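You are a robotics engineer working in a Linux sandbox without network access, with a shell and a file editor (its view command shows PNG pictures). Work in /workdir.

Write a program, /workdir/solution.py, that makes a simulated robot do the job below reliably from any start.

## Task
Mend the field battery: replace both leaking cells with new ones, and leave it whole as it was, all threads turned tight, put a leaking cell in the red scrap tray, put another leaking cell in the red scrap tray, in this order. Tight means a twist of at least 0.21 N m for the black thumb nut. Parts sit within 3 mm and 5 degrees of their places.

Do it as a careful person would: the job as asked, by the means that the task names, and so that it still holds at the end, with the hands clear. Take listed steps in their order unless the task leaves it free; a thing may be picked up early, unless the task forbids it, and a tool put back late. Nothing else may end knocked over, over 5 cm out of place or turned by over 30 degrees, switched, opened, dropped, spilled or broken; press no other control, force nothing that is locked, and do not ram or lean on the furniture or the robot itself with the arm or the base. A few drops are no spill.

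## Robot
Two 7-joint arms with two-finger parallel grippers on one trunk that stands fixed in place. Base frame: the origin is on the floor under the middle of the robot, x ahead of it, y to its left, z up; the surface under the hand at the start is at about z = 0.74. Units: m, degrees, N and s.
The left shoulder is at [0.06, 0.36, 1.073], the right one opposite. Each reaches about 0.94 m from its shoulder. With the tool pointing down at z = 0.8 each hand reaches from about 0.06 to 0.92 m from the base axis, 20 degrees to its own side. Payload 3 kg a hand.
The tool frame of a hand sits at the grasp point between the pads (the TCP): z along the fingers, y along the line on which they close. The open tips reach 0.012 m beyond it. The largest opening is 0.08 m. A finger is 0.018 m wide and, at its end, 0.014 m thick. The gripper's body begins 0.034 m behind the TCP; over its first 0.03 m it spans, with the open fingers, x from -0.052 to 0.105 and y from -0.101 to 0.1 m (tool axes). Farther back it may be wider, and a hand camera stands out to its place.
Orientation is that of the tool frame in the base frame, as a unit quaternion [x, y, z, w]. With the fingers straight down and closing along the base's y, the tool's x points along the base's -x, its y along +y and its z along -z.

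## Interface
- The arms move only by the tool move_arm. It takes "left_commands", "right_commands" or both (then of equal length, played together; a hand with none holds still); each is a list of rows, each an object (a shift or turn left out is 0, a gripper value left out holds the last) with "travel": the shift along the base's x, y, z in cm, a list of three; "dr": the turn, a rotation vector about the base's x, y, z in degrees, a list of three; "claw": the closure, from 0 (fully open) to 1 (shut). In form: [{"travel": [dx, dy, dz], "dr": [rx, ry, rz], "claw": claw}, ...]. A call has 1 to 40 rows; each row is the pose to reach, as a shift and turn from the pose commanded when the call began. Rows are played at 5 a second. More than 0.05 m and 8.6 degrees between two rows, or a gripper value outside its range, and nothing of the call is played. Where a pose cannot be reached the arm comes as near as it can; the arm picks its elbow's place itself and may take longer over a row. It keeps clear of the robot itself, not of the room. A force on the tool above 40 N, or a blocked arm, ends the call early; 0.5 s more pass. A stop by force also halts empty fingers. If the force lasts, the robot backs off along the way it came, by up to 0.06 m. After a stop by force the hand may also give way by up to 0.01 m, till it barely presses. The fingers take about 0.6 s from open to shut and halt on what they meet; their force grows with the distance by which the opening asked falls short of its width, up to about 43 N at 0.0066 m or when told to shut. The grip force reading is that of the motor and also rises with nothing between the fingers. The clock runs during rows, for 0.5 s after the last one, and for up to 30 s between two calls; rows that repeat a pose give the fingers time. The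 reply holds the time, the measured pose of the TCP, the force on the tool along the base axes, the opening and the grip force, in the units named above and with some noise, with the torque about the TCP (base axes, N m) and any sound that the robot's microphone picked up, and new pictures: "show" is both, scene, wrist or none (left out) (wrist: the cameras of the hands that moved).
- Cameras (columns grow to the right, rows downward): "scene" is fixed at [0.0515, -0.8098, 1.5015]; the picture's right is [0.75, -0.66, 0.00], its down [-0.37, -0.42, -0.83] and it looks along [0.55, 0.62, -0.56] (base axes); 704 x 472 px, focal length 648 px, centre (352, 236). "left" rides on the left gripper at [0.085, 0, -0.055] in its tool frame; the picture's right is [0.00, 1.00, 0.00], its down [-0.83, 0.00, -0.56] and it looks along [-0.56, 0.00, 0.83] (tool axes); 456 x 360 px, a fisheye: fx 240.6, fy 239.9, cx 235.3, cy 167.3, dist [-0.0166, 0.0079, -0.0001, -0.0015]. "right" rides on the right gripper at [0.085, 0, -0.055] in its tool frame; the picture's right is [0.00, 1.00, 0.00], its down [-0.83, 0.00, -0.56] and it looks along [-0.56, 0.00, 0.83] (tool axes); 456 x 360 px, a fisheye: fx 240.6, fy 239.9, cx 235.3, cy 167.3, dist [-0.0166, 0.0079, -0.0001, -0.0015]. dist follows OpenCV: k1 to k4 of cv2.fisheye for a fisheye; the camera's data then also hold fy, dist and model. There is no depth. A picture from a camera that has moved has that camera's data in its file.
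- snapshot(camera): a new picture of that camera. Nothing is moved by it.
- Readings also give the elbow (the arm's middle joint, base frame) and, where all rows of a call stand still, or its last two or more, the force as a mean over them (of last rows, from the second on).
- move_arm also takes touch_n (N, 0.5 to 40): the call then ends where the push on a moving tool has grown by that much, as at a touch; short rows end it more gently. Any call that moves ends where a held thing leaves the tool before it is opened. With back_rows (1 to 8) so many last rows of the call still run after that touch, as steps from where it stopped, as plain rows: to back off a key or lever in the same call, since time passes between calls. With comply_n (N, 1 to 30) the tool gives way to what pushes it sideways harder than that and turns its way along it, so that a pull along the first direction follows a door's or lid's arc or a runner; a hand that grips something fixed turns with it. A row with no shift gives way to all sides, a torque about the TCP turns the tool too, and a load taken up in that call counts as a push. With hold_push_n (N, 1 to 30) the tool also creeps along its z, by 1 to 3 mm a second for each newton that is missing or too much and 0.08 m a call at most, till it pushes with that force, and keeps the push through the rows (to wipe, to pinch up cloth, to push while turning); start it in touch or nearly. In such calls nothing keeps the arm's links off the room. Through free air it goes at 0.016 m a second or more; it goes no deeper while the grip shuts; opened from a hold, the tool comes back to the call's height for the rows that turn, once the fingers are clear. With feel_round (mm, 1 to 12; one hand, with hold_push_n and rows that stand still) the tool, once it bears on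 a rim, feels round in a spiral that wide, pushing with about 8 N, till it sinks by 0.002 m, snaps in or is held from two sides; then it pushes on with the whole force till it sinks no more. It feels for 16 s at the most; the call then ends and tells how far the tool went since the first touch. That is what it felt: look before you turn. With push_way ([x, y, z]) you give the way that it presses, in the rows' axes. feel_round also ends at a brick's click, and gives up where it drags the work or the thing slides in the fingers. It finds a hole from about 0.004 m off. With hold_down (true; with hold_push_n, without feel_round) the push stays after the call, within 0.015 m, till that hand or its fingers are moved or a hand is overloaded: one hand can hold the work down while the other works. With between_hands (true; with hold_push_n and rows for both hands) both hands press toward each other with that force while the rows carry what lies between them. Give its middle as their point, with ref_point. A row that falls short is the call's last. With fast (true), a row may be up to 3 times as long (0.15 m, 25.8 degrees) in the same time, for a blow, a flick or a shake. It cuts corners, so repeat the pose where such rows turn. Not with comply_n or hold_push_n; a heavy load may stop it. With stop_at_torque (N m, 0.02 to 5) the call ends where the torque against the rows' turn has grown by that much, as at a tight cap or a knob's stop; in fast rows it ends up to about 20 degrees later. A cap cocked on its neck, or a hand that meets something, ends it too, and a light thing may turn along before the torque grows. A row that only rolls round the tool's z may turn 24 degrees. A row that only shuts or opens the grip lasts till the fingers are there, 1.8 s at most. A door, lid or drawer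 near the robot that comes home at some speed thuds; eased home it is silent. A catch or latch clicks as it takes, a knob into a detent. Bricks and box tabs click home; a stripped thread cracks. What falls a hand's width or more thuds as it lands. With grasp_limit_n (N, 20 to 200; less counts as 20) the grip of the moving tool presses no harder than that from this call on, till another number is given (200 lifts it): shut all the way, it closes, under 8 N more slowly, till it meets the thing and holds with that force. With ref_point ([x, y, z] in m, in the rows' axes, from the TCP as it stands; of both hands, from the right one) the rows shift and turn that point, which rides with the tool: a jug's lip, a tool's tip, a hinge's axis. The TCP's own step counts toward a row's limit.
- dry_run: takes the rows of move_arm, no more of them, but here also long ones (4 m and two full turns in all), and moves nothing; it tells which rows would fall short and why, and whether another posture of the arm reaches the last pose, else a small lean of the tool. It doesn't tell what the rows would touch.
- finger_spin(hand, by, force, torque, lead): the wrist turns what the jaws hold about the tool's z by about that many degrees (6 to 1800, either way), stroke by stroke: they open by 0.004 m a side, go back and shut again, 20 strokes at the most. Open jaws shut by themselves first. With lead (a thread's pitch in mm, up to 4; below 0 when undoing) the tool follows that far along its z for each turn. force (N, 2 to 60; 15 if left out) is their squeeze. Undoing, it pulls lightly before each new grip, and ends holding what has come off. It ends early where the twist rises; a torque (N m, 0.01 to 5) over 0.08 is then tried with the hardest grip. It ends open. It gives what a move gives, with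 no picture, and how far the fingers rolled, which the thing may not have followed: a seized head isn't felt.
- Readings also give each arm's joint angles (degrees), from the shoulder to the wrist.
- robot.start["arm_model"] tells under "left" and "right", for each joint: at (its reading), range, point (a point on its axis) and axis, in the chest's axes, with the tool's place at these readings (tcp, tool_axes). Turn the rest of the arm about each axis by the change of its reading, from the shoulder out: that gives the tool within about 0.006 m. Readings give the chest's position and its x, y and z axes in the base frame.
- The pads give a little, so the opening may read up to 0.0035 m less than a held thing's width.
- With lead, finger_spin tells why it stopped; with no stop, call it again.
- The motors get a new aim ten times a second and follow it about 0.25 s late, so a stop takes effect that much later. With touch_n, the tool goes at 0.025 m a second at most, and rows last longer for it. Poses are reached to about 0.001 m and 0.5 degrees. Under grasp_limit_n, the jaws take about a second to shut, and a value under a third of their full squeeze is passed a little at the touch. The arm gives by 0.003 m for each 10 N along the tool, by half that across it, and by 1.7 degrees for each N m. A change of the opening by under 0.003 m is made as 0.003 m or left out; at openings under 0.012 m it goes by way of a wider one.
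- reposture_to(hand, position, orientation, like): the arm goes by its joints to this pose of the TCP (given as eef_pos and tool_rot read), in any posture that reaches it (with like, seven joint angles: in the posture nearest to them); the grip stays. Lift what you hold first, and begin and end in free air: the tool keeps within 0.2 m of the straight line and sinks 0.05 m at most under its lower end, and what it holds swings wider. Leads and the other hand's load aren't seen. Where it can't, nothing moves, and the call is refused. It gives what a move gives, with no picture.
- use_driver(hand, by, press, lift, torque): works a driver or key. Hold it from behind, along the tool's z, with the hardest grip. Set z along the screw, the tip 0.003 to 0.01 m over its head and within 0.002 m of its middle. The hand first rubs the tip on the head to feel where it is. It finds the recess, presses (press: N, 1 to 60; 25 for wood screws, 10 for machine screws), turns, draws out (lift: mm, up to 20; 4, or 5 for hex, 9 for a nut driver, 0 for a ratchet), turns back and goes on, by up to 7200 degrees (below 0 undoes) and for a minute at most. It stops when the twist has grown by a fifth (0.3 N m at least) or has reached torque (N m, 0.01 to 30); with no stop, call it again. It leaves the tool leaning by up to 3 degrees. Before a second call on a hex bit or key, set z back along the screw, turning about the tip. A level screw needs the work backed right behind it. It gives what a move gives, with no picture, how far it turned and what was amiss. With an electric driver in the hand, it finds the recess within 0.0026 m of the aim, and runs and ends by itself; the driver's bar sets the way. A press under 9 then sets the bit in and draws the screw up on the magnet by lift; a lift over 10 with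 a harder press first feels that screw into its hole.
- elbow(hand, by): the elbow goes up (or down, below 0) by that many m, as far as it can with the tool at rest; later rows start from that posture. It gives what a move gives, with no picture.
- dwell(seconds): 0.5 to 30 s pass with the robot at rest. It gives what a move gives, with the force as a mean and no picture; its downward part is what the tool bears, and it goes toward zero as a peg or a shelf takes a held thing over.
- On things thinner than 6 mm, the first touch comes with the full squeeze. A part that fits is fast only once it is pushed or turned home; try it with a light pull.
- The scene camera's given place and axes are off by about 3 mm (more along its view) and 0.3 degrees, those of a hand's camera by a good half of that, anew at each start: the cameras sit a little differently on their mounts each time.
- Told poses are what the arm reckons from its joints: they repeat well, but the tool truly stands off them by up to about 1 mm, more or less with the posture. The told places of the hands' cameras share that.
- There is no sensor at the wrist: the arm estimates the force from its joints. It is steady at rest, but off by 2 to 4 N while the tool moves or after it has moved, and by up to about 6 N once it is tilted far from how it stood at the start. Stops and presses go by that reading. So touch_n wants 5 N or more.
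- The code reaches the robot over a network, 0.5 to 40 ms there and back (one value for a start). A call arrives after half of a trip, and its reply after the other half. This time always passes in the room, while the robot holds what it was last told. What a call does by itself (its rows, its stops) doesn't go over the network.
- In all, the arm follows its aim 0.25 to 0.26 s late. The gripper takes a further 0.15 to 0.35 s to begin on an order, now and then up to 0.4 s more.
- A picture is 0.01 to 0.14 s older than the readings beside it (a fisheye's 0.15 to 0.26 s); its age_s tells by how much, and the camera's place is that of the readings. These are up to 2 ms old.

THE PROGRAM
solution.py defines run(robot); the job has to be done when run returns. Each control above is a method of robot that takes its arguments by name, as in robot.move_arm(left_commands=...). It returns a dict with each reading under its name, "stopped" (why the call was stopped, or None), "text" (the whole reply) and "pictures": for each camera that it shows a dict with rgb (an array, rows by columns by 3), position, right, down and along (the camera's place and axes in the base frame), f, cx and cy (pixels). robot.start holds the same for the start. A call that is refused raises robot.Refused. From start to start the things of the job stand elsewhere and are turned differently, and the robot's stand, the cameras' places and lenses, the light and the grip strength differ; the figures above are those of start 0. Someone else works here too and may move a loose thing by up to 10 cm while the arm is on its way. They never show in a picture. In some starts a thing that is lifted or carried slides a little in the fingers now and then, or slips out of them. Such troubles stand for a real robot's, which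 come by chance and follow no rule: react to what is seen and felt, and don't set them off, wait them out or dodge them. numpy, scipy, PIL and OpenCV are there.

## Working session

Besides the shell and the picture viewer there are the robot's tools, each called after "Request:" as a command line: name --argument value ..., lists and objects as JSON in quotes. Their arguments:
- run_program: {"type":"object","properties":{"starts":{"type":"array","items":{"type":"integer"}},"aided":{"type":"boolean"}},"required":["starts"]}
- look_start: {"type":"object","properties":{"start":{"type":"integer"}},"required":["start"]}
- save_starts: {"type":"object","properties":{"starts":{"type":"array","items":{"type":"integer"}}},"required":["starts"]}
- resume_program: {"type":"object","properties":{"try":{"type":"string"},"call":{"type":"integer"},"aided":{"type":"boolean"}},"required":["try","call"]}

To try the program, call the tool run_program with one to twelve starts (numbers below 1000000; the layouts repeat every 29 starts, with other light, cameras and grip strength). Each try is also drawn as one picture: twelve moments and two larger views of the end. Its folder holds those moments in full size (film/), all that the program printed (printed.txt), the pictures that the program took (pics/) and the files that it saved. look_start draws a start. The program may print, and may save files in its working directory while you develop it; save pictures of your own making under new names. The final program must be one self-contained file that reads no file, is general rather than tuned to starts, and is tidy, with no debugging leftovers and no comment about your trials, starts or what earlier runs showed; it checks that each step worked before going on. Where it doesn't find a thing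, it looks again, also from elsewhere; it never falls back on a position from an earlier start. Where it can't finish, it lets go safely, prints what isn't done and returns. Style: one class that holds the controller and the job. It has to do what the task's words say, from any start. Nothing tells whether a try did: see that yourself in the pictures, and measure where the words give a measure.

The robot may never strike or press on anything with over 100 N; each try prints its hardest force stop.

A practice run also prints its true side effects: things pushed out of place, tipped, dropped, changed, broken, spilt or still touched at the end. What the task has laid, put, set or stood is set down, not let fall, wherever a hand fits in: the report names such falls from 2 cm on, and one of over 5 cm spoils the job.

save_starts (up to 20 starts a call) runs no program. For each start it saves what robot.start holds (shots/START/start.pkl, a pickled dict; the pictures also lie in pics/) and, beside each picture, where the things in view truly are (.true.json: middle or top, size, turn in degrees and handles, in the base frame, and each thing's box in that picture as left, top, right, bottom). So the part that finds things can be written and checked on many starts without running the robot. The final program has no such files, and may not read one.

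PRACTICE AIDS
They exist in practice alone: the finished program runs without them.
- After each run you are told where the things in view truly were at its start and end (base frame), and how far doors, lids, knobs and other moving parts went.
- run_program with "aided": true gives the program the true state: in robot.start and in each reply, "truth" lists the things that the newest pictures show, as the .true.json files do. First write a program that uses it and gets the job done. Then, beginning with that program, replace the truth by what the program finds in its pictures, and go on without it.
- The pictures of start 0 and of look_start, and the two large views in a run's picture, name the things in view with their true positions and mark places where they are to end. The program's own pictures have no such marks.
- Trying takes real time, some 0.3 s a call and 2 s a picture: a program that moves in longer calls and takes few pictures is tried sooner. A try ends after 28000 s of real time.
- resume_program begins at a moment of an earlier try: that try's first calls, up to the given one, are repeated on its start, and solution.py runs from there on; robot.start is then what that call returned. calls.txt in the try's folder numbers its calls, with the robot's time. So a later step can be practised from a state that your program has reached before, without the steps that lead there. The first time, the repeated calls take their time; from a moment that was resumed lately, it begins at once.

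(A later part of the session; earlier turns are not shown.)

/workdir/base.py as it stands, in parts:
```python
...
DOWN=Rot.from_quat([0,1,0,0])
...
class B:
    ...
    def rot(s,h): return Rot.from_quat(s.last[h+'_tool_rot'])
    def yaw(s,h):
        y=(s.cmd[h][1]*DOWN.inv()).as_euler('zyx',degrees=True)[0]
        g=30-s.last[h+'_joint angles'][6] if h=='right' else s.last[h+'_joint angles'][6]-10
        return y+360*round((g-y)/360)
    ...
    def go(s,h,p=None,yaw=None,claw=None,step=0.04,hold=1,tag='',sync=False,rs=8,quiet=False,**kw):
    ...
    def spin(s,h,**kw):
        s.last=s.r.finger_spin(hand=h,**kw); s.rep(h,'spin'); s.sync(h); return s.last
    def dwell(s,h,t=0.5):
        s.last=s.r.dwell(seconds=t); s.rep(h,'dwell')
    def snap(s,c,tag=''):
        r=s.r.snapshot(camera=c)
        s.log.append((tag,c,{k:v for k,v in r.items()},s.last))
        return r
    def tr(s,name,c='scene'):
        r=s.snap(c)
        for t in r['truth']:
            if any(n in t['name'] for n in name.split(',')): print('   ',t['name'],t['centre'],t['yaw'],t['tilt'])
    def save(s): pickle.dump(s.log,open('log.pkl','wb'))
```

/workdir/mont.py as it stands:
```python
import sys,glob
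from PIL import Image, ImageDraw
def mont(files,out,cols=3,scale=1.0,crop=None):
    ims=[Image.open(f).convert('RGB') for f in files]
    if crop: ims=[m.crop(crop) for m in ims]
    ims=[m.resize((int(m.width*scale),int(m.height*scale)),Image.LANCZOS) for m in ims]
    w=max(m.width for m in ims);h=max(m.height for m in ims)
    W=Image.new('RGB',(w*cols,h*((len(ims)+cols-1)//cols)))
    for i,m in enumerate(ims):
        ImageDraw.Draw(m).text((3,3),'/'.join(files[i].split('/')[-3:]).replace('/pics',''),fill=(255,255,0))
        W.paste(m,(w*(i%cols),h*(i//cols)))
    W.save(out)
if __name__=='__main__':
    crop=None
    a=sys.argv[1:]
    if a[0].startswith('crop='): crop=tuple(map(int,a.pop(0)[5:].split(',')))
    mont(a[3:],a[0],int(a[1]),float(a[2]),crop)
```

```bash
cd /workdir; cut -c1-250 runs/010_start2/printed.txt | head -24
```

```text
 r 432.5 [0.5891, -0.2719, 0.7978] [0.1, -0.1, 0.2] F [-0.7, 1.1, 1.0] T [-0.03, 0.12, 0.1] w 0.0325 35.4 j7 16.2  
 r 434.4 [0.5894, -0.2721, 0.8995] [0.0, -0.1, 0.2] F [0.3, 1.0, -2.8] T [-0.05, 0.14, 0.11] w 0.0325 35.2 j7 12.4  
    spare cell block [0.582, -0.303, 0.755] -103.0 0
 r 440.9 [0.6369, -0.0248, 0.822] [89.9, 0.2, -0.1] F [-1.0, -0.5, 2.0] T [-0.02, -0.06, 0.1] w 0.0325 35.5 j7 -44.7 stopped in row 5 (right hand): the force on t 
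 r 446.4 [0.6352, -0.0224, 0.7995] [89.9, 1.1, 0.1] F [-0.9, -1.6, 0.5] T [0.15, 0.11, 0.02] w 0.0324 34.6 j7 -44.6 stopped in row 3 (right hand): it sank and be ['the right tool went since the first touch: [-0.0019, 0.0021, -0.0224]']
]
right joints allow a turn about the tool's z of: [200.0, -180.0]
the right tool went since the first touch: [-0.0019, 0.0021, -0.0224]
chest position: [0.0, 0.0001, 1.073]
chest axes: [[1.0, 0.0, 0.0], [0.0, 1.0, 0.0], [0.0, 0.0, 1.0]]
stops so far: 1, the hardest at 42 N
stopped in row 3 (right hand): it sank and bears again, or is held from two sides; the commanded pose is now the measured one
    cell holder [0.634, 0.0, 0.789] -90.0 0
 r 447.6 [0.6344, -0.0224, 0.7994] [89.9, -0.0, 0.2] F [-0.9, -2.1, 0.7] T [0.19, 0.06, 0.08] w 0.0324 34.7 j7 -43.8 stopped in row 3 (right hand): the force on t 
    blue dry cell [0.635, 0.115, 0.778] -90.0 0
    blue dry cell [0.635, 0.069, 0.778] -90.0 180
    blue dry cell [0.635, 0.024, 0.778] -29.0 0
    blue dry cell [0.635, -0.023, 0.778] -12.0 180
    blue dry cell [0.634, -0.069, 0.778] -90.0 0
    blue dry cell [0.634, -0.115, 0.778] -90.0 180
 r 453.9 [0.4407, 0.0007, 0.7531] [89.9, 0.0, -0.3] F [0.7, -0.4, 2.4] T [0.1, 0.33, 0.05] w 0.0643 0.1 j7 -22.6  
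 r 455.6 [0.4405, 0.0002, 0.7531] [89.9, -0.1, -0.2] F [1.1, 0.1, 2.1] T [0.13, 0.36, 0.04] w 0.0417 34.9 j7 -22.5  
(0.001, 0) r 462.1 [0.6358, 0.0007, 0.8146] [89.9, -0.1, -0.2] F [-1.3, 0.3, 0.4] T [0.13, 0.07, 0.03] w 0.0417 35.2 j7 -43.2 stopped in row 7 (right hand): the force on t 
    cell holder [0.634, 0.0, 0.789] -90.0 0
```

```bash
cd /workdir; tail -2 runs/010_start2/calls.txt; cat > exp1.py <<'E'
def run(robot):
    b=B(robot)
    try: body(b)
    finally: b.save()
def body(b):
    h='right'; x=0.6345
    b.go(h,[0.562,0.045,0.88],0,claw=0.6,quiet=True); b.go(h,[0.562,0.045,0.755],0,step=0.02,touch_n=10)
    b.go(h,[0.518,0.045,0.755],0,step=0.005,quiet=True); b.go(h,[0.522,0.045,0.90],0,claw=0.35,quiet=True)
    r=b.snap(h); t=[t for t in r['truth'] if 'bar' in t['name']][0]; print(t)
    c=t['centre']; yw=t['yaw']+180
    b.go(h,[c[0],c[1],0.88],yw,quiet=True); b.snap(h); b.go(h,[c[0],c[1],0.7545],yw,step=0.02,quiet=True); b.go(h,claw=1,hold=0); b.snap(h)
    b.go(h,[c[0],c[1],0.87],yw,quiet=True); b.tr('bar',h); b.go(h,[x,0,0.87],90,quiet=True); b.tr('bar',h)
    for dx,dy in((0.001,0),(0.0025,0),(0,0.0015),(0,-0.0025),(0,0)):
        b.go(h,[x+dx,dy,0.858],90,step=0.01,quiet=True); b.tr('bar',h)
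        b.go(h,[x+dx,dy,0.82],90,step=0.004,touch_n=6,tag=str((dx,dy)))
    b.go(h,claw=0.4,hold=0,quiet=True); b.go(h,[x,0,0.88],90,quiet=True); b.tr('bar,holder',h)
    b.go(h,[0.471,-0.159,0.88],200,quiet=True); b.snap(h); b.go(h,[0.471,-0.159,0.7545],200,step=0.02,quiet=True);b.go(h,claw=1,hold=0); b.snap(h)
    b.go(h,[0.471,-0.159,0.87],200,quiet=True); b.go(h,[0.6342,-0.16,0.87],200,quiet=True); b.tr('nut',h)
    for dx,dy in((0.001,0),(0.002,0),(0,0.001),(0,-0.002),(0,0)):
        b.go(h,[0.6342+dx,-0.16+dy,0.858],200,step=0.01,quiet=True)
        b.go(h,[0.6342+dx,-0.16+dy,0.84],200,step=0.003,touch_n=5,tag=str((dx,dy)))
    b.tr('nut',h)
E
cat base.py exp1.py > solution.py
```

```text
230 475.7 s move_arm
231 475.7 s snapshot
```

Request:
resume_program --try "runs/010_start2" --call 230 --aided true

```text
start 2: the program ran to its end; ended at 536 s after 51 calls; force stops 1, the hardest at 40 N; side effects: cells nut1 is still touched; picture: runs/011_start2/film.png
truly, at the start (base frame, m): blue dry cell middle [0.635, 0.115, 0.778], turned -90.0 degrees; blue dry cell middle [0.635, 0.069, 0.778], turned -90.0 degrees; blue dry cell middle [0.701, -0.275, 0.77], turned -118.0 degrees; blue dry cell middle [0.589, -0.272, 0.776], turned -103.0 degrees; blue dry cell middle [0.635, -0.069, 0.778], turned -90.0 degrees; blue dry cell middle [0.635, -0.115, 0.778], turned -90.0 degrees; yellow cell link middle [0.635, 0.092, 0.819], turned -90.0 degrees; yellow cell link middle [0.635, 0.0, 0.819], turned -90.0 degrees; yellow cell link middle [0.635, -0.092, 0.819], turned -90.0 degrees; clamp bar middle [0.635, 0.0, 0.82], turned -90.0 degrees; black thumb nut middle [0.635, 0.16, 0.833], turned -90.0 degrees; black thumb nut middle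 [0.635, -0.16, 0.833], turned -90.0 degrees; leaking cell middle [0.635, 0.023, 0.778], turned -90.0 degrees; leaking cell middle [0.635, -0.023, 0.778], turned -90.0 degrees; cells scrap top [0.662, 0.292, 0.744], turned -126.0 degrees; red scrap tray middle [0.662, 0.292, 0.76], turned -126.0 degrees
truly, at the end (base frame, m): blue dry cell middle [0.634, 0.112, 0.778], turned -90.0 degrees; blue dry cell middle [0.635, 0.066, 0.778], turned -90.0 degrees; blue dry cell middle [0.634, 0.02, 0.778], turned -26.0 degrees; blue dry cell middle [0.635, -0.026, 0.778], turned -11.0 degrees; blue dry cell middle [0.634, -0.072, 0.778], turned -90.0 degrees; blue dry cell middle [0.634, -0.118, 0.778], turned -90.0 degrees; yellow cell link middle [0.634, 0.089, 0.819], turned -90.0 degrees; yellow cell link middle [0.555, 0.03, 0.756], turned -90.0 degrees; yellow cell link middle [0.634, -0.095, 0.819], turned -90.0 degrees; clamp bar middle [0.634, -0.003, 0.82], turned -90.0 degrees; black thumb nut middle [0.5, 0.241, 0.748], turned -21.0 degrees; black thumb nut middle [0.63, -0.162, 0.846], turned 96.0 degrees; leaking cell middle [0.421, 0.13, 0.77], turned -90.0 degrees; leaking cell middle [0.421, -0.1, 0.77], turned -90.0 degrees; cells scrap top [0.662, 0.292, 0.744], turned -126.0 degrees; spare cell block middle [0.582, -0.303, 0.755], turned -103.0 degrees
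[0.8, -0.1, 0.2] T [0.06, 0.14, 0.0] w 0.0298 35.0 j7 -27.8  
    clamp bar [0.493, 0.05, 0.854] -90.0 0
    clamp bar [0.635, -0.001, 0.854] -90.0 0
    clamp bar [0.636, 0.0, 0.843] -90.0 1
(0.001, 0) r 501.3 [0.6352, 0.0012, 0.8479] [89.9, 0.2, 0.2] F [-0.5, 3.7, -3.8] T [0.0, 0.08, -0.04] w 0.0298 35.2 j7 -45.6 stopped in row 4 (right hand): the force on t 
    clamp bar [0.636, 0.0, 0.842] -90.0 6
(0.0025, 0) r 503.8 [0.6361, 0.0008, 0.8495] [90.2, 0.1, 0.2] F [0.2, 6.3, -3.8] T [-0.1, 0.09, 0.04] w 0.0298 35.0 j7 -45.9 stopped in row 4 (right hand): the force on t 
    clamp bar [0.636, 0.001, 0.841] -90.0 7
(0, 0.0015) r 506.3 [0.6355, 0.0007, 0.848] [90.2, -0.0, -0.3] F [-0.9, 2.7, 0.5] T [0.17, 0.27, 0.07] w 0.0298 34.6 j7 -45.4 stopped in row 5 (right hand): the force on t 
    clamp bar [0.634, -0.002, 0.84] -90.0 7
(0, -0.0025) r 509.5 [0.6352, -0.0043, 0.8384] [89.8, -0.2, 0.1] F [-1.7, -2.3, 1.7] T [0.37, -0.03, 0.09] w 0.0184 0.0 j7 -45.5 stopped in row 7 (right hand): the force on t 
    clamp bar [0.634, -0.003, 0.82] -90.0 0
(0, 0) r 512.9 [0.6345, 0.0012, 0.8379] [89.9, 0.1, -0.2] F [0.2, -0.9, 1.0] T [0.1, 0.2, 0.09] w 0.0 24.4 j7 -45.0 stopped in row 7 (right hand): the force on t 
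    clamp bar [0.634, -0.003, 0.82] -90.0 0
    cell holder [0.634, -0.003, 0.789] -90.0 0
 r 522.8 [0.4745, -0.1583, 0.7621] [-160.7, 0.9, 2.6] F [5.3, 0.3, 22.3] T [1.26, 0.99, -0.3] w 0.0286 35.0 j7 -142.8  
    black thumb nut [0.5, 0.241, 0.748] -21.0 0
    black thumb nut [0.63, -0.162, 0.855] 96.0 2
(0.001, 0) r 528.1 [0.6354, -0.1601, 0.8596] [-160.0, 0.0, 0.2] F [0.1, -0.5, 1.1] T [0.18, 0.06, 0.07] w 0.0286 35.2 j7 -159.8 stopped in row 3 (right hand): the force on t 
(0.002, 0) r 530.1 [0.636, -0.1596, 0.8595] [-160.0, 0.1, -0.2] F [-0.2, -0.9, 0.3] T [0.2, 0.16, 0.05] w 0.0286 35.0 j7 -159.6 stopped in row 3 (right hand): the force on t 
(0, 0.001) r 532.1 [0.6341, -0.1597, 0.8599] [-160.0, -0.1, 0.2] F [0.3, -0.5, 0.9] T [0.19, 0.16, 0.02] w 0.0285 35.0 j7 -159.7 stopped in row 2 (right hand): the force on t 
(0, -0.002) r 534.1 [0.6346, -0.1614, 0.8597] [-160.0, 0.2, -0.3] F [-0.6, 0.3, 1.3] T [0.1, 0.1, 0.02] w 0.0286 35.2 j7 -159.7 stopped in row 3 (right hand): the force on t 
(0, 0) r 536.1 [0.6341, -0.1612, 0.8597] [-160.0, -0.1, 0.2] F [-1.5, 0.3, 1.9] T [0.11, 0.02, 0.01] w 0.0285 35.4 j7 -159.8 stopped in row 3 (right hand): the force on t 
    black thumb nut [0.5, 0.241, 0.748] -21.0 0
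    black thumb nut [0.63, -0.162, 0.846] 96.0 2
```

```bash
cd /workdir; cut -c1-170 runs/011_start2/printed.txt | head -24
```

```text
 r 484.6 [0.5608, 0.0462, 0.7543] [0.5, -0.2, -0.1] F [-4.3, -0.4, 0.2] T [0.12, -0.29, 0.03] w 0.0316 0.1 j7 46.1  
{'name': 'clamp bar', 'centre': [0.493, 0.051, 0.746], 'size': [0.35, 0.03, 0.012], 'yaw': -90.0, 'tilt': 0, 'foot_top_z': [0.74, 0.752]}
 r 494.0 [0.4932, 0.0521, 0.7623] [89.8, -0.2, -0.1] F [0.1, -0.1, 1.0] T [0.05, 0.09, -0.02] w 0.0517 0.0 j7 -27.6 stopped in row 8 (right hand): the force on t 
 r 495.7 [0.4933, 0.052, 0.7624] [90.1, -0.2, -0.1] F [0.8, -0.1, 0.2] T [0.06, 0.14, 0.0] w 0.0298 35.0 j7 -27.8  
    clamp bar [0.493, 0.05, 0.854] -90.0 0
    clamp bar [0.635, -0.001, 0.854] -90.0 0
    clamp bar [0.636, 0.0, 0.843] -90.0 1
(0.001, 0) r 501.3 [0.6352, 0.0012, 0.8479] [89.9, 0.2, 0.2] F [-0.5, 3.7, -3.8] T [0.0, 0.08, -0.04] w 0.0298 35.2 j7 -45.6 stopped in row 4 (right hand): the force on t
    clamp bar [0.636, 0.0, 0.842] -90.0 6
(0.0025, 0) r 503.8 [0.6361, 0.0008, 0.8495] [90.2, 0.1, 0.2] F [0.2, 6.3, -3.8] T [-0.1, 0.09, 0.04] w 0.0298 35.0 j7 -45.9 stopped in row 4 (right hand): the force on t
    clamp bar [0.636, 0.001, 0.841] -90.0 7
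(0, 0.0015) r 506.3 [0.6355, 0.0007, 0.848] [90.2, -0.0, -0.3] F [-0.9, 2.7, 0.5] T [0.17, 0.27, 0.07] w 0.0298 34.6 j7 -45.4 stopped in row 5 (right hand): the force on 
    clamp bar [0.634, -0.002, 0.84] -90.0 7
(0, -0.0025) r 509.5 [0.6352, -0.0043, 0.8384] [89.8, -0.2, 0.1] F [-1.7, -2.3, 1.7] T [0.37, -0.03, 0.09] w 0.0184 0.0 j7 -45.5 stopped in row 7 (right hand): the force 
    clamp bar [0.634, -0.003, 0.82] -90.0 0
(0, 0) r 512.9 [0.6345, 0.0012, 0.8379] [89.9, 0.1, -0.2] F [0.2, -0.9, 1.0] T [0.1, 0.2, 0.09] w 0.0 24.4 j7 -45.0 stopped in row 7 (right hand): the force on t 
    clamp bar [0.634, -0.003, 0.82] -90.0 0
    cell holder [0.634, -0.003, 0.789] -90.0 0
 r 522.8 [0.4745, -0.1583, 0.7621] [-160.7, 0.9, 2.6] F [5.3, 0.3, 22.3] T [1.26, 0.99, -0.3] w 0.0286 35.0 j7 -142.8  
    black thumb nut [0.5, 0.241, 0.748] -21.0 0
    black thumb nut [0.63, -0.162, 0.855] 96.0 2
(0.001, 0) r 528.1 [0.6354, -0.1601, 0.8596] [-160.0, 0.0, 0.2] F [0.1, -0.5, 1.1] T [0.18, 0.06, 0.07] w 0.0286 35.2 j7 -159.8 stopped in row 3 (right hand): the force o
(0.002, 0) r 530.1 [0.636, -0.1596, 0.8595] [-160.0, 0.1, -0.2] F [-0.2, -0.9, 0.3] T [0.2, 0.16, 0.05] w 0.0286 35.0 j7 -159.6 stopped in row 3 (right hand): the force o
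(0, 0.001) r 532.1 [0.6341, -0.1597, 0.8599] [-160.0, -0.1, 0.2] F [0.3, -0.5, 0.9] T [0.19, 0.16, 0.02] w 0.0285 35.0 j7 -159.7 stopped in row 2 (right hand): the force 
```

```bash
cd /workdir/runs/011_start2/pics; ls *right.png | tail -16 | tr '\n' ' '; python3 ../../../mont.py ../../../v/a.png 4 0.9 $(ls *right.png | tail -15 | sed -n '1p;2p;3p;4p;6p;7p;12p;14p'); cd /workdir; tail -2 runs/011_start2/calls.txt
```

```text
268_right.png 270_right.png 274_right.png 276_right.png 278_right.png 280_right.png 283_right.png 286_right.png 289_right.png 292_right.png 296_right.png 298_right.png 302_right.png 305_right.png 316_right.png 280 536.1 s move_arm
281 536.1 s snapshot
```

View /workdir/v/a.png

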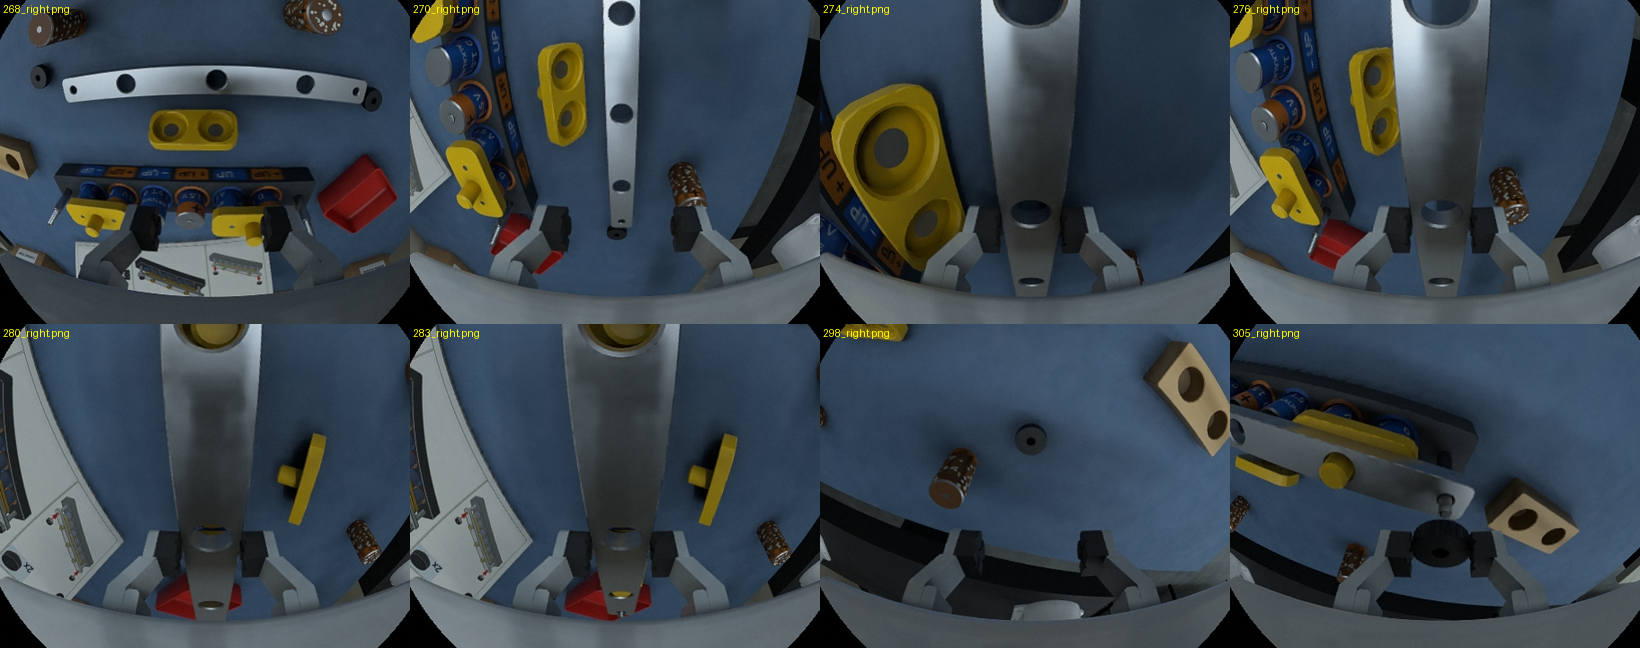

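```bash
cd /workdir; cat > exp1.py <<'E'
def run(robot):
    b=B(robot)
    try: body(b)
    finally: b.save()
def body(b):
    h='right'
    b.go(h,[0.6341,-0.1612,0.866],200,step=0.003,quiet=True)
    c=np.array([0.6341+0.0045,-0.1612-0.001])
    for dx,dy in((0.0015,0),(0,0.001),(0,0)):
        b.go(h,[c[0]+dx,c[1]+dy,0.866],200,step=0.01,quiet=True)
        b.go(h,[c[0]+dx,c[1]+dy,0.845],200,step=0.003,touch_n=5,tag=str((dx,dy))); b.tr('nut',h)
    b.go(h,claw=0.45,hold=0,quiet=True); b.go(h,[0.6343,-0.163,0.875],200,quiet=True); b.tr('nut,holder',h)
    z=0.8475
    b.go(h,[0.6343,-0.163,z],200,step=0.02,quiet=True)
    for i in range(6):
        b.go(h,claw=1,hold=0,tag='shut',grasp_limit_n=20)
        b.go(h,yaw=-70,hold=0,tag='turn',stop_at_torque=0.3)
        b.go(h,claw=0.5,hold=0,quiet=True); b.tr('nut',h)
        b.go(h,yaw=200,hold=0,quiet=True)
        z-=0.00125*270/360
        b.go(h,[0.6343,-0.163,z],200,hold=0,quiet=True)
    b.spin(h,by=720,force=20,lead=1.25,torque=0.3); b.tr('nut,holder',h)
E
cat base.py exp1.py > solution.py
```

```text
(no output)
```

Request:
resume_program --try "runs/011_start2" --call 280 --aided true

```text
start 2: the program ran to its end; ended at 657 s after 52 calls; force stops 1, the hardest at 40 N; side effects: none; picture: runs/012_start2/film.png
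truly, at the start (base frame, m): blue dry cell middle [0.635, 0.115, 0.778], turned -90.0 degrees; blue dry cell middle [0.635, 0.069, 0.778], turned -90.0 degrees; blue dry cell middle [0.701, -0.275, 0.77], turned -118.0 degrees; blue dry cell middle [0.589, -0.272, 0.776], turned -103.0 degrees; blue dry cell middle [0.635, -0.069, 0.778], turned -90.0 degrees; blue dry cell middle [0.635, -0.115, 0.778], turned -90.0 degrees; yellow cell link middle [0.635, 0.092, 0.819], turned -90.0 degrees; yellow cell link middle [0.635, 0.0, 0.819], turned -90.0 degrees; yellow cell link middle [0.635, -0.092, 0.819], turned -90.0 degrees; clamp bar middle [0.635, 0.0, 0.82], turned -90.0 degrees; black thumb nut middle [0.635, 0.16, 0.833], turned -90.0 degrees; black thumb nut middle [0.635, -0.16, 0.833], turned -90.0 degrees; leaking cell middle [0.635, 0.023, 0.778], turned -90.0 degrees; leaking cell middle [0.635, -0.023, 0.778], turned -90.0 degrees; cells scrap top [0.662, 0.292, 0.744], turned -126.0 degrees; red scrap tray middle [0.662, 0.292, 0.76], turned -126.0 degrees
truly, at the end (base frame, m): blue dry cell middle [0.635, 0.112, 0.778], turned -90.0 degrees; blue dry cell middle [0.635, 0.066, 0.778], turned -90.0 degrees; blue dry cell middle [0.635, 0.02, 0.778], turned -26.0 degrees; blue dry cell middle [0.635, -0.026, 0.778], turned -11.0 degrees; blue dry cell middle [0.635, -0.072, 0.778], turned -90.0 degrees; blue dry cell middle [0.635, -0.118, 0.778], turned -90.0 degrees; yellow cell link middle [0.634, 0.089, 0.819], turned -90.0 degrees; yellow cell link middle [0.555, 0.03, 0.756], turned -90.0 degrees; yellow cell link middle [0.635, -0.096, 0.819], turned -90.0 degrees; clamp bar middle [0.635, -0.004, 0.821], turned -90.0 degrees; black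 thumb nut middle [0.5, 0.241, 0.748], turned -21.0 degrees; black thumb nut middle [0.634, -0.163, 0.833], turned -55.0 degrees; leaking cell middle [0.421, 0.13, 0.77], turned -90.0 degrees; leaking cell middle [0.421, -0.1, 0.77], turned -90.0 degrees; cells scrap top [0.662, 0.292, 0.744], turned -126.0 degrees; spare cell block middle [0.582, -0.303, 0.755], turned -103.0 degrees
-0.163, 0.844] 96.0 2
    black thumb nut [0.5, 0.241, 0.748] -21.0 0
    black thumb nut [0.634, -0.163, 0.841] 96.0 0
shut r 549.5 [0.635, -0.1629, 0.8473] [-160.0, 0.3, -0.3] F [0.3, 0.5, 0.4] T [0.04, 0.14, -0.08] w 0.0293 20.8 j7 -159.2  
turn r 553.7 [0.6333, -0.1623, 0.8465] [-70.5, 0.0, -0.3] F [-4.2, 1.5, 1.4] T [-0.09, 0.17, 0.13] w 0.0291 20.2 j7 84.7  
    black thumb nut [0.5, 0.241, 0.748] -21.0 0
    black thumb nut [0.634, -0.163, 0.84] -174.0 0
shut r 560.3 [0.6346, -0.1631, 0.8463] [-160.4, 0.2, -0.2] F [-1.2, 1.8, -1.2] T [-0.13, -0.16, -0.05] w 0.0293 17.4 j7 -159.0  
turn r 563.6 [0.634, -0.1626, 0.8459] [-70.6, 0.3, -0.2] F [-4.3, 0.5, -0.2] T [0.16, 0.13, 0.1] w 0.0293 16.9 j7 84.5  
    black thumb nut [0.5, 0.241, 0.748] -21.0 0
    black thumb nut [0.634, -0.163, 0.839] -84.0 0
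shut r 570.9 [0.6347, -0.163, 0.8458] [-160.2, 0.3, -0.2] F [-2.2, -1.3, 0.7] T [0.12, -0.17, 0.0] w 0.0293 20.5 j7 -159.1  
turn r 573.8 [0.6333, -0.1626, 0.8451] [-70.6, -0.3, -0.2] F [-4.8, 1.0, 0.8] T [-0.04, -0.07, -0.23] w 0.0291 20.4 j7 84.5  
    black thumb nut [0.5, 0.241, 0.748] -21.0 0
    black thumb nut [0.634, -0.163, 0.838] 7.0 0
shut r 580.2 [0.635, -0.1629, 0.8453] [-160.3, 0.0, -0.5] F [0.7, 0.3, 0.6] T [0.11, 0.02, 0.02] w 0.0291 20.3 j7 -158.7  
turn r 583.2 [0.6332, -0.1626, 0.8443] [-70.7, -0.3, 0.1] F [-2.9, -2.0, -1.3] T [0.33, 0.13, 0.1] w 0.029 20.0 j7 84.4  
    black thumb nut [0.5, 0.241, 0.748] -21.0 0
    black thumb nut [0.634, -0.163, 0.837] 97.0 0
shut r 589.4 [0.635, -0.1632, 0.8438] [-160.1, 0.3, -0.2] F [0.6, 0.0, 0.8] T [0.07, 0.15, 0.01] w 0.0293 20.9 j7 -159.1  
turn r 592.3 [0.6338, -0.1628, 0.843] [-70.4, 0.1, -0.1] F [-2.8, 0.9, 1.2] T [0.01, 0.11, -0.01] w 0.0291 20.9 j7 84.1  
    black thumb nut [0.5, 0.241, 0.748] -21.0 0
    black thumb nut [0.634, -0.163, 0.836] -173.0 0
shut r 598.5 [0.6348, -0.1632, 0.8428] [-160.4, 0.1, -0.2] F [-0.4, 0.2, 0.4] T [0.07, 0.14, 0.05] w 0.0293 20.6 j7 -158.8  
turn r 601.6 [0.6337, -0.1628, 0.842] [-70.2, -0.0, -0.2] F [-4.1, 1.4, -0.4] T [-0.1, 0.06, 0.02] w 0.0291 20.8 j7 83.8  
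    black thumb nut [0.5, 0.241, 0.748] -21.0 0
    black thumb nut [0.635, -0.163, 0.835] -83.0 0
spin r 657.2 [0.6337, -0.1641, 0.84] [44.8, 0.5, -0.3] F [0.4, 1.4, 1.2] T [-0.16, 0.17, 0.06] w 0.0451 0.1 j7 -19.7 the twist at the wrist rose to the torque ask ['fingers rolled: 674.0', 'strokes: 6']
    black thumb nut [0.5, 0.241, 0.748] -21.0 0
    black thumb nut [0.634, -0.163, 0.833] -55.0 0
```

```bash
cd /workdir; cut -c1-190 runs/012_start2/printed.txt | grep -v '0.5, 0.24' | head -20
```

```text
(0.0015, 0) r 539.8 [0.6391, -0.1617, 0.859] [-160.0, -0.1, 0.2] F [-0.9, 0.7, 0.6] T [-0.01, 0.06, 0.1] w 0.0286 35.2 j7 -160.1 stopped in row 4 (right hand): the force on t 
    black thumb nut [0.635, -0.163, 0.845] 96.0 2
(0, 0.001) r 542.2 [0.6391, -0.1614, 0.8589] [-160.0, 0.2, -0.3] F [-0.9, -0.1, 0.6] T [0.05, -0.04, 0.08] w 0.0286 35.4 j7 -159.9 stopped in row 5 (right hand): the force on t 
    black thumb nut [0.635, -0.163, 0.845] 96.0 2
(0, 0) r 544.7 [0.6383, -0.1617, 0.8582] [-160.0, -0.3, 0.1] F [-1.3, -0.4, 0.9] T [0.21, 0.0, 0.04] w 0.0286 34.7 j7 -159.6 stopped in row 5 (right hand): the force on t 
    black thumb nut [0.634, -0.163, 0.844] 96.0 2
    black thumb nut [0.634, -0.163, 0.841] 96.0 0
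shut r 549.5 [0.635, -0.1629, 0.8473] [-160.0, 0.3, -0.3] F [0.3, 0.5, 0.4] T [0.04, 0.14, -0.08] w 0.0293 20.8 j7 -159.2  
turn r 553.7 [0.6333, -0.1623, 0.8465] [-70.5, 0.0, -0.3] F [-4.2, 1.5, 1.4] T [-0.09, 0.17, 0.13] w 0.0291 20.2 j7 84.7  
    black thumb nut [0.634, -0.163, 0.84] -174.0 0
shut r 560.3 [0.6346, -0.1631, 0.8463] [-160.4, 0.2, -0.2] F [-1.2, 1.8, -1.2] T [-0.13, -0.16, -0.05] w 0.0293 17.4 j7 -159.0  
turn r 563.6 [0.634, -0.1626, 0.8459] [-70.6, 0.3, -0.2] F [-4.3, 0.5, -0.2] T [0.16, 0.13, 0.1] w 0.0293 16.9 j7 84.5  
    black thumb nut [0.634, -0.163, 0.839] -84.0 0
shut r 570.9 [0.6347, -0.163, 0.8458] [-160.2, 0.3, -0.2] F [-2.2, -1.3, 0.7] T [0.12, -0.17, 0.0] w 0.0293 20.5 j7 -159.1  
turn r 573.8 [0.6333, -0.1626, 0.8451] [-70.6, -0.3, -0.2] F [-4.8, 1.0, 0.8] T [-0.04, -0.07, -0.23] w 0.0291 20.4 j7 84.5  
    black thumb nut [0.634, -0.163, 0.838] 7.0 0
shut r 580.2 [0.635, -0.1629, 0.8453] [-160.3, 0.0, -0.5] F [0.7, 0.3, 0.6] T [0.11, 0.02, 0.02] w 0.0291 20.3 j7 -158.7  
turn r 583.2 [0.6332, -0.1626, 0.8443] [-70.7, -0.3, 0.1] F [-2.9, -2.0, -1.3] T [0.33, 0.13, 0.1] w 0.029 20.0 j7 84.4  
    black thumb nut [0.634, -0.163, 0.837] 97.0 0
shut r 589.4 [0.635, -0.1632, 0.8438] [-160.1, 0.3, -0.2] F [0.6, 0.0, 0.8] T [0.07, 0.15, 0.01] w 0.0293 20.9 j7 -159.1  
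```

```bash
cd /workdir; tail -2 runs/012_start2/calls.txt; cat > exp1.py <<'E'
def run(robot):
    b=B(robot)
    try: body(b)
    finally: b.save()
def body(b):
    h='right'
    def show(tag):
        r=b.snap(h); t={t['name']+str(t['centre'][1]<0):t for t in r['truth'] if 'centre' in t}
        n=t.get('black thumb nutTrue',{}); bar=t.get('clamp barTrue',{})
        print(tag,round((b.rot(h)*DOWN.inv()).as_euler('zyx',degrees=True)[0],1),'Tz',b.last[h+'_ft_torque'][2],n.get('yaw'),n.get('centre'),bar.get('yaw'),b.last.get('sound'),[x for x in b.last['text'].split('\n') if 'sound' in x or 'heard' in x])
    y=b.yaw(h)
    b.go(h,yaw=y+6,hold=1,quiet=True); show('free ccw')
    b.go(h,yaw=y+3,hold=1,quiet=True); show('free cw')
    b.go(h,yaw=y,hold=1,quiet=True); show('free cw')
    b.go(h,claw=1,hold=0,grasp_limit_n=200); show('shut')
    for d in (-1,-2,-3,-4,-6,-9,-12,-16,-20,-25,-30,-40,-50,-60,-80):
        b.go(h,yaw=y+d,hold=1,quiet=True); show(d)
    for d in (-78,-76,-70,-60,-40,-20,0,20,40,60):
        b.go(h,yaw=y+d,hold=1,quiet=True); show(d)
E
cat base.py exp1.py > solution.py
```

```text
331 657.2 s finger_spin
332 657.3 s snapshot
```

Request:
resume_program --try "runs/012_start2" --call 331 --aided true

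```text
start 2: the program ran to its end; ended at 687 s after 58 calls; force stops 0; side effects: cells nut1 is still touched; picture: runs/013_start2/film.png
truly, at the start (base frame, m): blue dry cell middle [0.635, 0.115, 0.778], turned -90.0 degrees; blue dry cell middle [0.635, 0.069, 0.778], turned -90.0 degrees; blue dry cell middle [0.701, -0.275, 0.77], turned -118.0 degrees; blue dry cell middle [0.589, -0.272, 0.776], turned -103.0 degrees; blue dry cell middle [0.635, -0.069, 0.778], turned -90.0 degrees; blue dry cell middle [0.635, -0.115, 0.778], turned -90.0 degrees; yellow cell link middle [0.635, 0.092, 0.819], turned -90.0 degrees; yellow cell link middle [0.635, 0.0, 0.819], turned -90.0 degrees; yellow cell link middle [0.635, -0.092, 0.819], turned -90.0 degrees; clamp bar middle [0.635, 0.0, 0.82], turned -90.0 degrees; black thumb nut middle [0.635, 0.16, 0.833], turned -90.0 degrees; black thumb nut middle [0.635, -0.16, 0.833], turned -90.0 degrees; leaking cell middle [0.635, 0.023, 0.778], turned -90.0 degrees; leaking cell middle [0.635, -0.023, 0.778], turned -90.0 degrees; cells scrap top [0.662, 0.292, 0.744], turned -126.0 degrees; red scrap tray middle [0.662, 0.292, 0.76], turned -126.0 degrees
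truly, at the end (base frame, m): blue dry cell middle [0.635, 0.112, 0.778], turned -90.0 degrees; blue dry cell middle [0.635, 0.066, 0.778], turned -90.0 degrees; blue dry cell middle [0.635, 0.02, 0.778], turned -26.0 degrees; blue dry cell middle [0.635, -0.026, 0.778], turned -11.0 degrees; blue dry cell middle [0.635, -0.072, 0.778], turned -90.0 degrees; blue dry cell middle [0.634, -0.118, 0.778], turned -90.0 degrees; yellow cell link middle [0.635, 0.089, 0.819], turned -91.0 degrees; yellow cell link middle [0.555, 0.03, 0.756], turned -90.0 degrees; yellow cell link middle [0.634, -0.095, 0.819], turned -90.0 degrees; clamp bar middle [0.634, -0.003, 0.821], turned -90.0 degrees; black thumb nut middle [0.5, 0.241, 0.748], turned -21.0 degrees; black thumb nut middle [0.634, -0.163, 0.833], turned 45.0 degrees; leaking cell middle [0.421, 0.13, 0.77], turned -90.0 degrees; leaking cell middle [0.421, -0.1, 0.77], turned -90.0 degrees; cells scrap top [0.662, 0.292, 0.744], turned -126.0 degrees; spare cell block middle [0.582, -0.303, 0.755], turned -103.0 degrees
free ccw 50.8 Tz -0.02 -55.0 [0.634, -0.163, 0.833] -90.0 None []
free cw 47.6 Tz 0.01 -55.0 [0.634, -0.163, 0.833] -90.0 None []
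free cw 45.0 Tz 0.02 -55.0 [0.634, -0.163, 0.833] -90.0 None []
 r 661.9 [0.6332, -0.1643, 0.84] [45.0, -0.2, -0.2] F [1.1, 0.6, 1.8] T [-0.04, 0.1, 0.02] w 0.0288 35.1 j7 -19.7  
shut 45.0 Tz 0.02 -55.0 [0.634, -0.163, 0.833] -90.0 None []
-1 44.2 Tz 0.08 -56.0 [0.634, -0.163, 0.833] -90.0 None []
-2 43.4 Tz 0.09 -57.0 [0.634, -0.163, 0.833] -90.0 None []
-3 42.1 Tz 0.1 -58.0 [0.634, -0.163, 0.833] -90.0 None []
-4 41.3 Tz 0.07 -58.0 [0.634, -0.163, 0.833] -90.0 None []
-6 39.3 Tz 0.39 -60.0 [0.634, -0.163, 0.833] -90.0 None []
-9 36.4 Tz 0.29 -63.0 [0.634, -0.163, 0.833] -90.0 None []
-12 33.4 Tz 0.32 -65.0 [0.634, -0.163, 0.833] -90.0 None []
-16 29.4 Tz 0.21 -68.0 [0.634, -0.163, 0.833] -90.0 None []
-20 25.4 Tz 0.28 -72.0 [0.634, -0.163, 0.833] -90.0 None []
-25 20.3 Tz 0.39 -76.0 [0.634, -0.163, 0.833] -90.0 None []
-30 15.4 Tz 0.31 -78.0 [0.634, -0.163, 0.833] -90.0 None []
-40 5.2 Tz 0.28 -79.0 [0.634, -0.163, 0.833] -90.0 None []
-50 -4.6 Tz 0.33 -80.0 [0.634, -0.163, 0.833] -90.0 None []
-60 -14.6 Tz 0.34 -81.0 [0.634, -0.163, 0.833] -90.0 None []
-80 -34.6 Tz 0.27 -82.0 [0.634, -0.163, 0.833] -90.0 None []
-78 -33.5 Tz -0.12 -82.0 [0.634, -0.163, 0.833] -90.0 None []
-76 -31.6 Tz -0.12 -81.0 [0.634, -0.163, 0.833] -90.0 None []
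-70 -25.7 Tz -0.12 -80.0 [0.634, -0.163, 0.833] -90.0 None []
-60 -15.5 Tz -0.18 -75.0 [0.634, -0.163, 0.833] -90.0 None []
-40 4.8 Tz -0.07 -55.0 [0.634, -0.163, 0.833] -90.0 None []
-20 24.8 Tz 0.09 -35.0 [0.634, -0.163, 0.833] -90.0 None []
0 44.9 Tz 0.11 -15.0 [0.634, -0.163, 0.833] -90.0 None []
20 64.9 Tz 0.03 5.0 [0.634, -0.163, 0.833] -90.0 None []
40 84.8 Tz 0.06 25.0 [0.634, -0.163, 0.833] -90.0 None []
60 104.5 Tz -0.04 45.0 [0.634, -0.163, 0.833] -90.0 None []
```

```bash
cd /workdir; cat > exp1.py <<'E'
def run(robot):
    b=B(robot)
    try: body(b)
    finally: b.save()
def body(b):
    h='right'
    def nut():
        r=b.snap(h); t={t['name']+str(t['centre'][1]<0):t for t in r['truth'] if 'centre' in t}
        return t.get('black thumb nutTrue',{}).get('yaw')
    def series(tag,y,step,n):
        T=[]
        for i in range(1,n+1):
            b.go(h,yaw=y+step*i,hold=0,quiet=True); T.append(b.last[h+'_ft_torque'][2])
        print(tag,T,round(np.mean(T),3),round(np.std(T),3),nut()); return y+step*n
    b.go(h,yaw=150,quiet=True); 
    series('free cw',150,-5,12)
    b.go(h,yaw=150,quiet=True); b.go(h,claw=1,hold=0,grasp_limit_n=200)
    y=series('tighten',150,-3,10)
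    y=series('slip cw',y,-5,12)
    b.dwell(h,2)
    y=series('slip cw',y,-15,6)
    y=series('undo',y,2,10)
    y=series('undo',y,2,10)
    y=series('undo',y,2,10)
    y=series('undo',y,3,10)
    y=series('redo',y,-2,10)
    y=series('redo',y,-2,10)
    y=series('redo',y,-2,10)
    y=series('redo',y,-2,10)
    b.go(h,yaw=y+90,quiet=True); print(nut())
    b.spin(h,by=360,force=40,lead=1.25,torque=0.6); print(b.last['stopped'],nut())
E
cat base.py exp1.py > solution.py
```

```text
(no output)
```

Request:
resume_program --try "runs/012_start2" --call 331 --aided true

```text
start 2: the program ran to its end; ended at 783 s after 140 calls; force stops 0; side effects: none; picture: runs/014_start2/film.png
truly, at the start (base frame, m): blue dry cell middle [0.635, 0.115, 0.778], turned -90.0 degrees; blue dry cell middle [0.635, 0.069, 0.778], turned -90.0 degrees; blue dry cell middle [0.701, -0.275, 0.77], turned -118.0 degrees; blue dry cell middle [0.589, -0.272, 0.776], turned -103.0 degrees; blue dry cell middle [0.635, -0.069, 0.778], turned -90.0 degrees; blue dry cell middle [0.635, -0.115, 0.778], turned -90.0 degrees; yellow cell link middle [0.635, 0.092, 0.819], turned -90.0 degrees; yellow cell link middle [0.635, 0.0, 0.819], turned -90.0 degrees; yellow cell link middle [0.635, -0.092, 0.819], turned -90.0 degrees; clamp bar middle [0.635, 0.0, 0.82], turned -90.0 degrees; black thumb nut middle [0.635, 0.16, 0.833], turned -90.0 degrees; black thumb nut middle [0.635, -0.16, 0.833], turned -90.0 degrees; leaking cell middle [0.635, 0.023, 0.778], turned -90.0 degrees; leaking cell middle [0.635, -0.023, 0.778], turned -90.0 degrees; cells scrap top [0.662, 0.292, 0.744], turned -126.0 degrees; red scrap tray middle [0.662, 0.292, 0.76], turned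 -126.0 degrees
truly, at the end (base frame, m): blue dry cell middle [0.635, 0.112, 0.778], turned -90.0 degrees; blue dry cell middle [0.635, 0.066, 0.778], turned -90.0 degrees; blue dry cell middle [0.635, 0.02, 0.778], turned -26.0 degrees; blue dry cell middle [0.635, -0.026, 0.778], turned -11.0 degrees; blue dry cell middle [0.634, -0.072, 0.778], turned -90.0 degrees; blue dry cell middle [0.635, -0.118, 0.778], turned -90.0 degrees; yellow cell link middle [0.635, 0.089, 0.819], turned -91.0 degrees; yellow cell link middle [0.555, 0.03, 0.756], turned -90.0 degrees; yellow cell link middle [0.635, -0.095, 0.819], turned -90.0 degrees; clamp bar middle [0.635, -0.003, 0.82], turned -90.0 degrees; black thumb nut middle [0.5, 0.241, 0.748], turned -21.0 degrees; black thumb nut middle [0.634, -0.163, 0.833], turned -72.0 degrees; leaking cell middle [0.421, 0.13, 0.77], turned -90.0 degrees; leaking cell middle [0.421, -0.1, 0.77], turned -90.0 degrees; cells scrap top [0.662, 0.292, 0.744], turned -126.0 degrees; spare cell block middle [0.582, -0.303, 0.755], turned -103.0 degrees
free cw [0.02, 0.05, -0.02, -0.02, -0.12, 0.0, 0.01, 0.03, 0.08, 0.01, -0.11, 0.03] -0.003 0.057 -55.0
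 r 670.9 [0.6338, -0.1638, 0.8403] [150.1, -0.3, -0.2] F [0.4, -0.1, 0.5] T [0.01, 0.18, -0.06] w 0.029 34.5 j7 -113.7  
tighten [0.29, 0.2, 0.32, 0.33, 0.34, 0.29, 0.24, 0.2, 0.14, 0.29] 0.264 0.063 -69.0
slip cw [0.43, 0.32, 0.3, 0.35, 0.42, 0.3, 0.56, 0.51, 0.27, 0.28, 0.1, 0.47] 0.359 0.12 -81.0
dwell r 689.8 [0.6336, -0.1645, 0.8402] [60.4, 0.3, -0.0] F [-1.6, -0.1, 0.6] T [0.16, 0.02, 0.21] w 0.0286 35.0 j7 -33.9  
slip cw [0.25, 0.48, 0.23, 0.3, 0.33, 0.25] 0.307 0.085 -85.0
undo [-0.24, -0.46, -0.19, -0.34, -0.38, -0.4, -0.2, -0.31, -0.42, -0.42] -0.336 0.092 -71.0
undo [-0.37, -0.15, -0.23, -0.26, -0.15, 0.02, -0.04, -0.05, -0.11, -0.08] -0.142 0.111 -51.0
undo [-0.14, -0.12, -0.04, 0.04, -0.1, -0.07, -0.17, -0.07, -0.03, -0.01] -0.071 0.06 -30.0
undo [-0.05, 0.02, 0.11, 0.01, -0.01, -0.01, -0.1, -0.14, 0.07, -0.07] -0.017 0.072 0.0
redo [0.04, 0.1, 0.06, -0.03, 0.05, 0.12, 0.09, 0.17, 0.13, 0.08] 0.081 0.053 -19.0
redo [0.11, 0.07, 0.17, 0.06, 0.0, 0.03, 0.15, 0.17, 0.28, 0.14] 0.118 0.078 -39.0
redo [0.26, 0.21, 0.19, 0.25, 0.23, 0.35, 0.39, 0.31, 0.22, 0.18] 0.259 0.066 -55.0
redo [0.37, 0.39, 0.43, 0.46, 0.41, 0.37, 0.35, 0.28, 0.48, 0.39] 0.393 0.054 -71.0
16.0
spin r 783.3 [0.6337, -0.1642, 0.8403] [55.8, 0.2, 0.1] F [-1.1, -1.4, 0.2] T [0.19, -0.17, -0.06] w 0.0447 0.1 j7 -29.9 it turns too hard, or the strokes slip, at ab ['fingers rolled: 183.0', 'strokes: 4']
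it turns too hard, or the strokes slip, at about 0.58 N m -72.0
```

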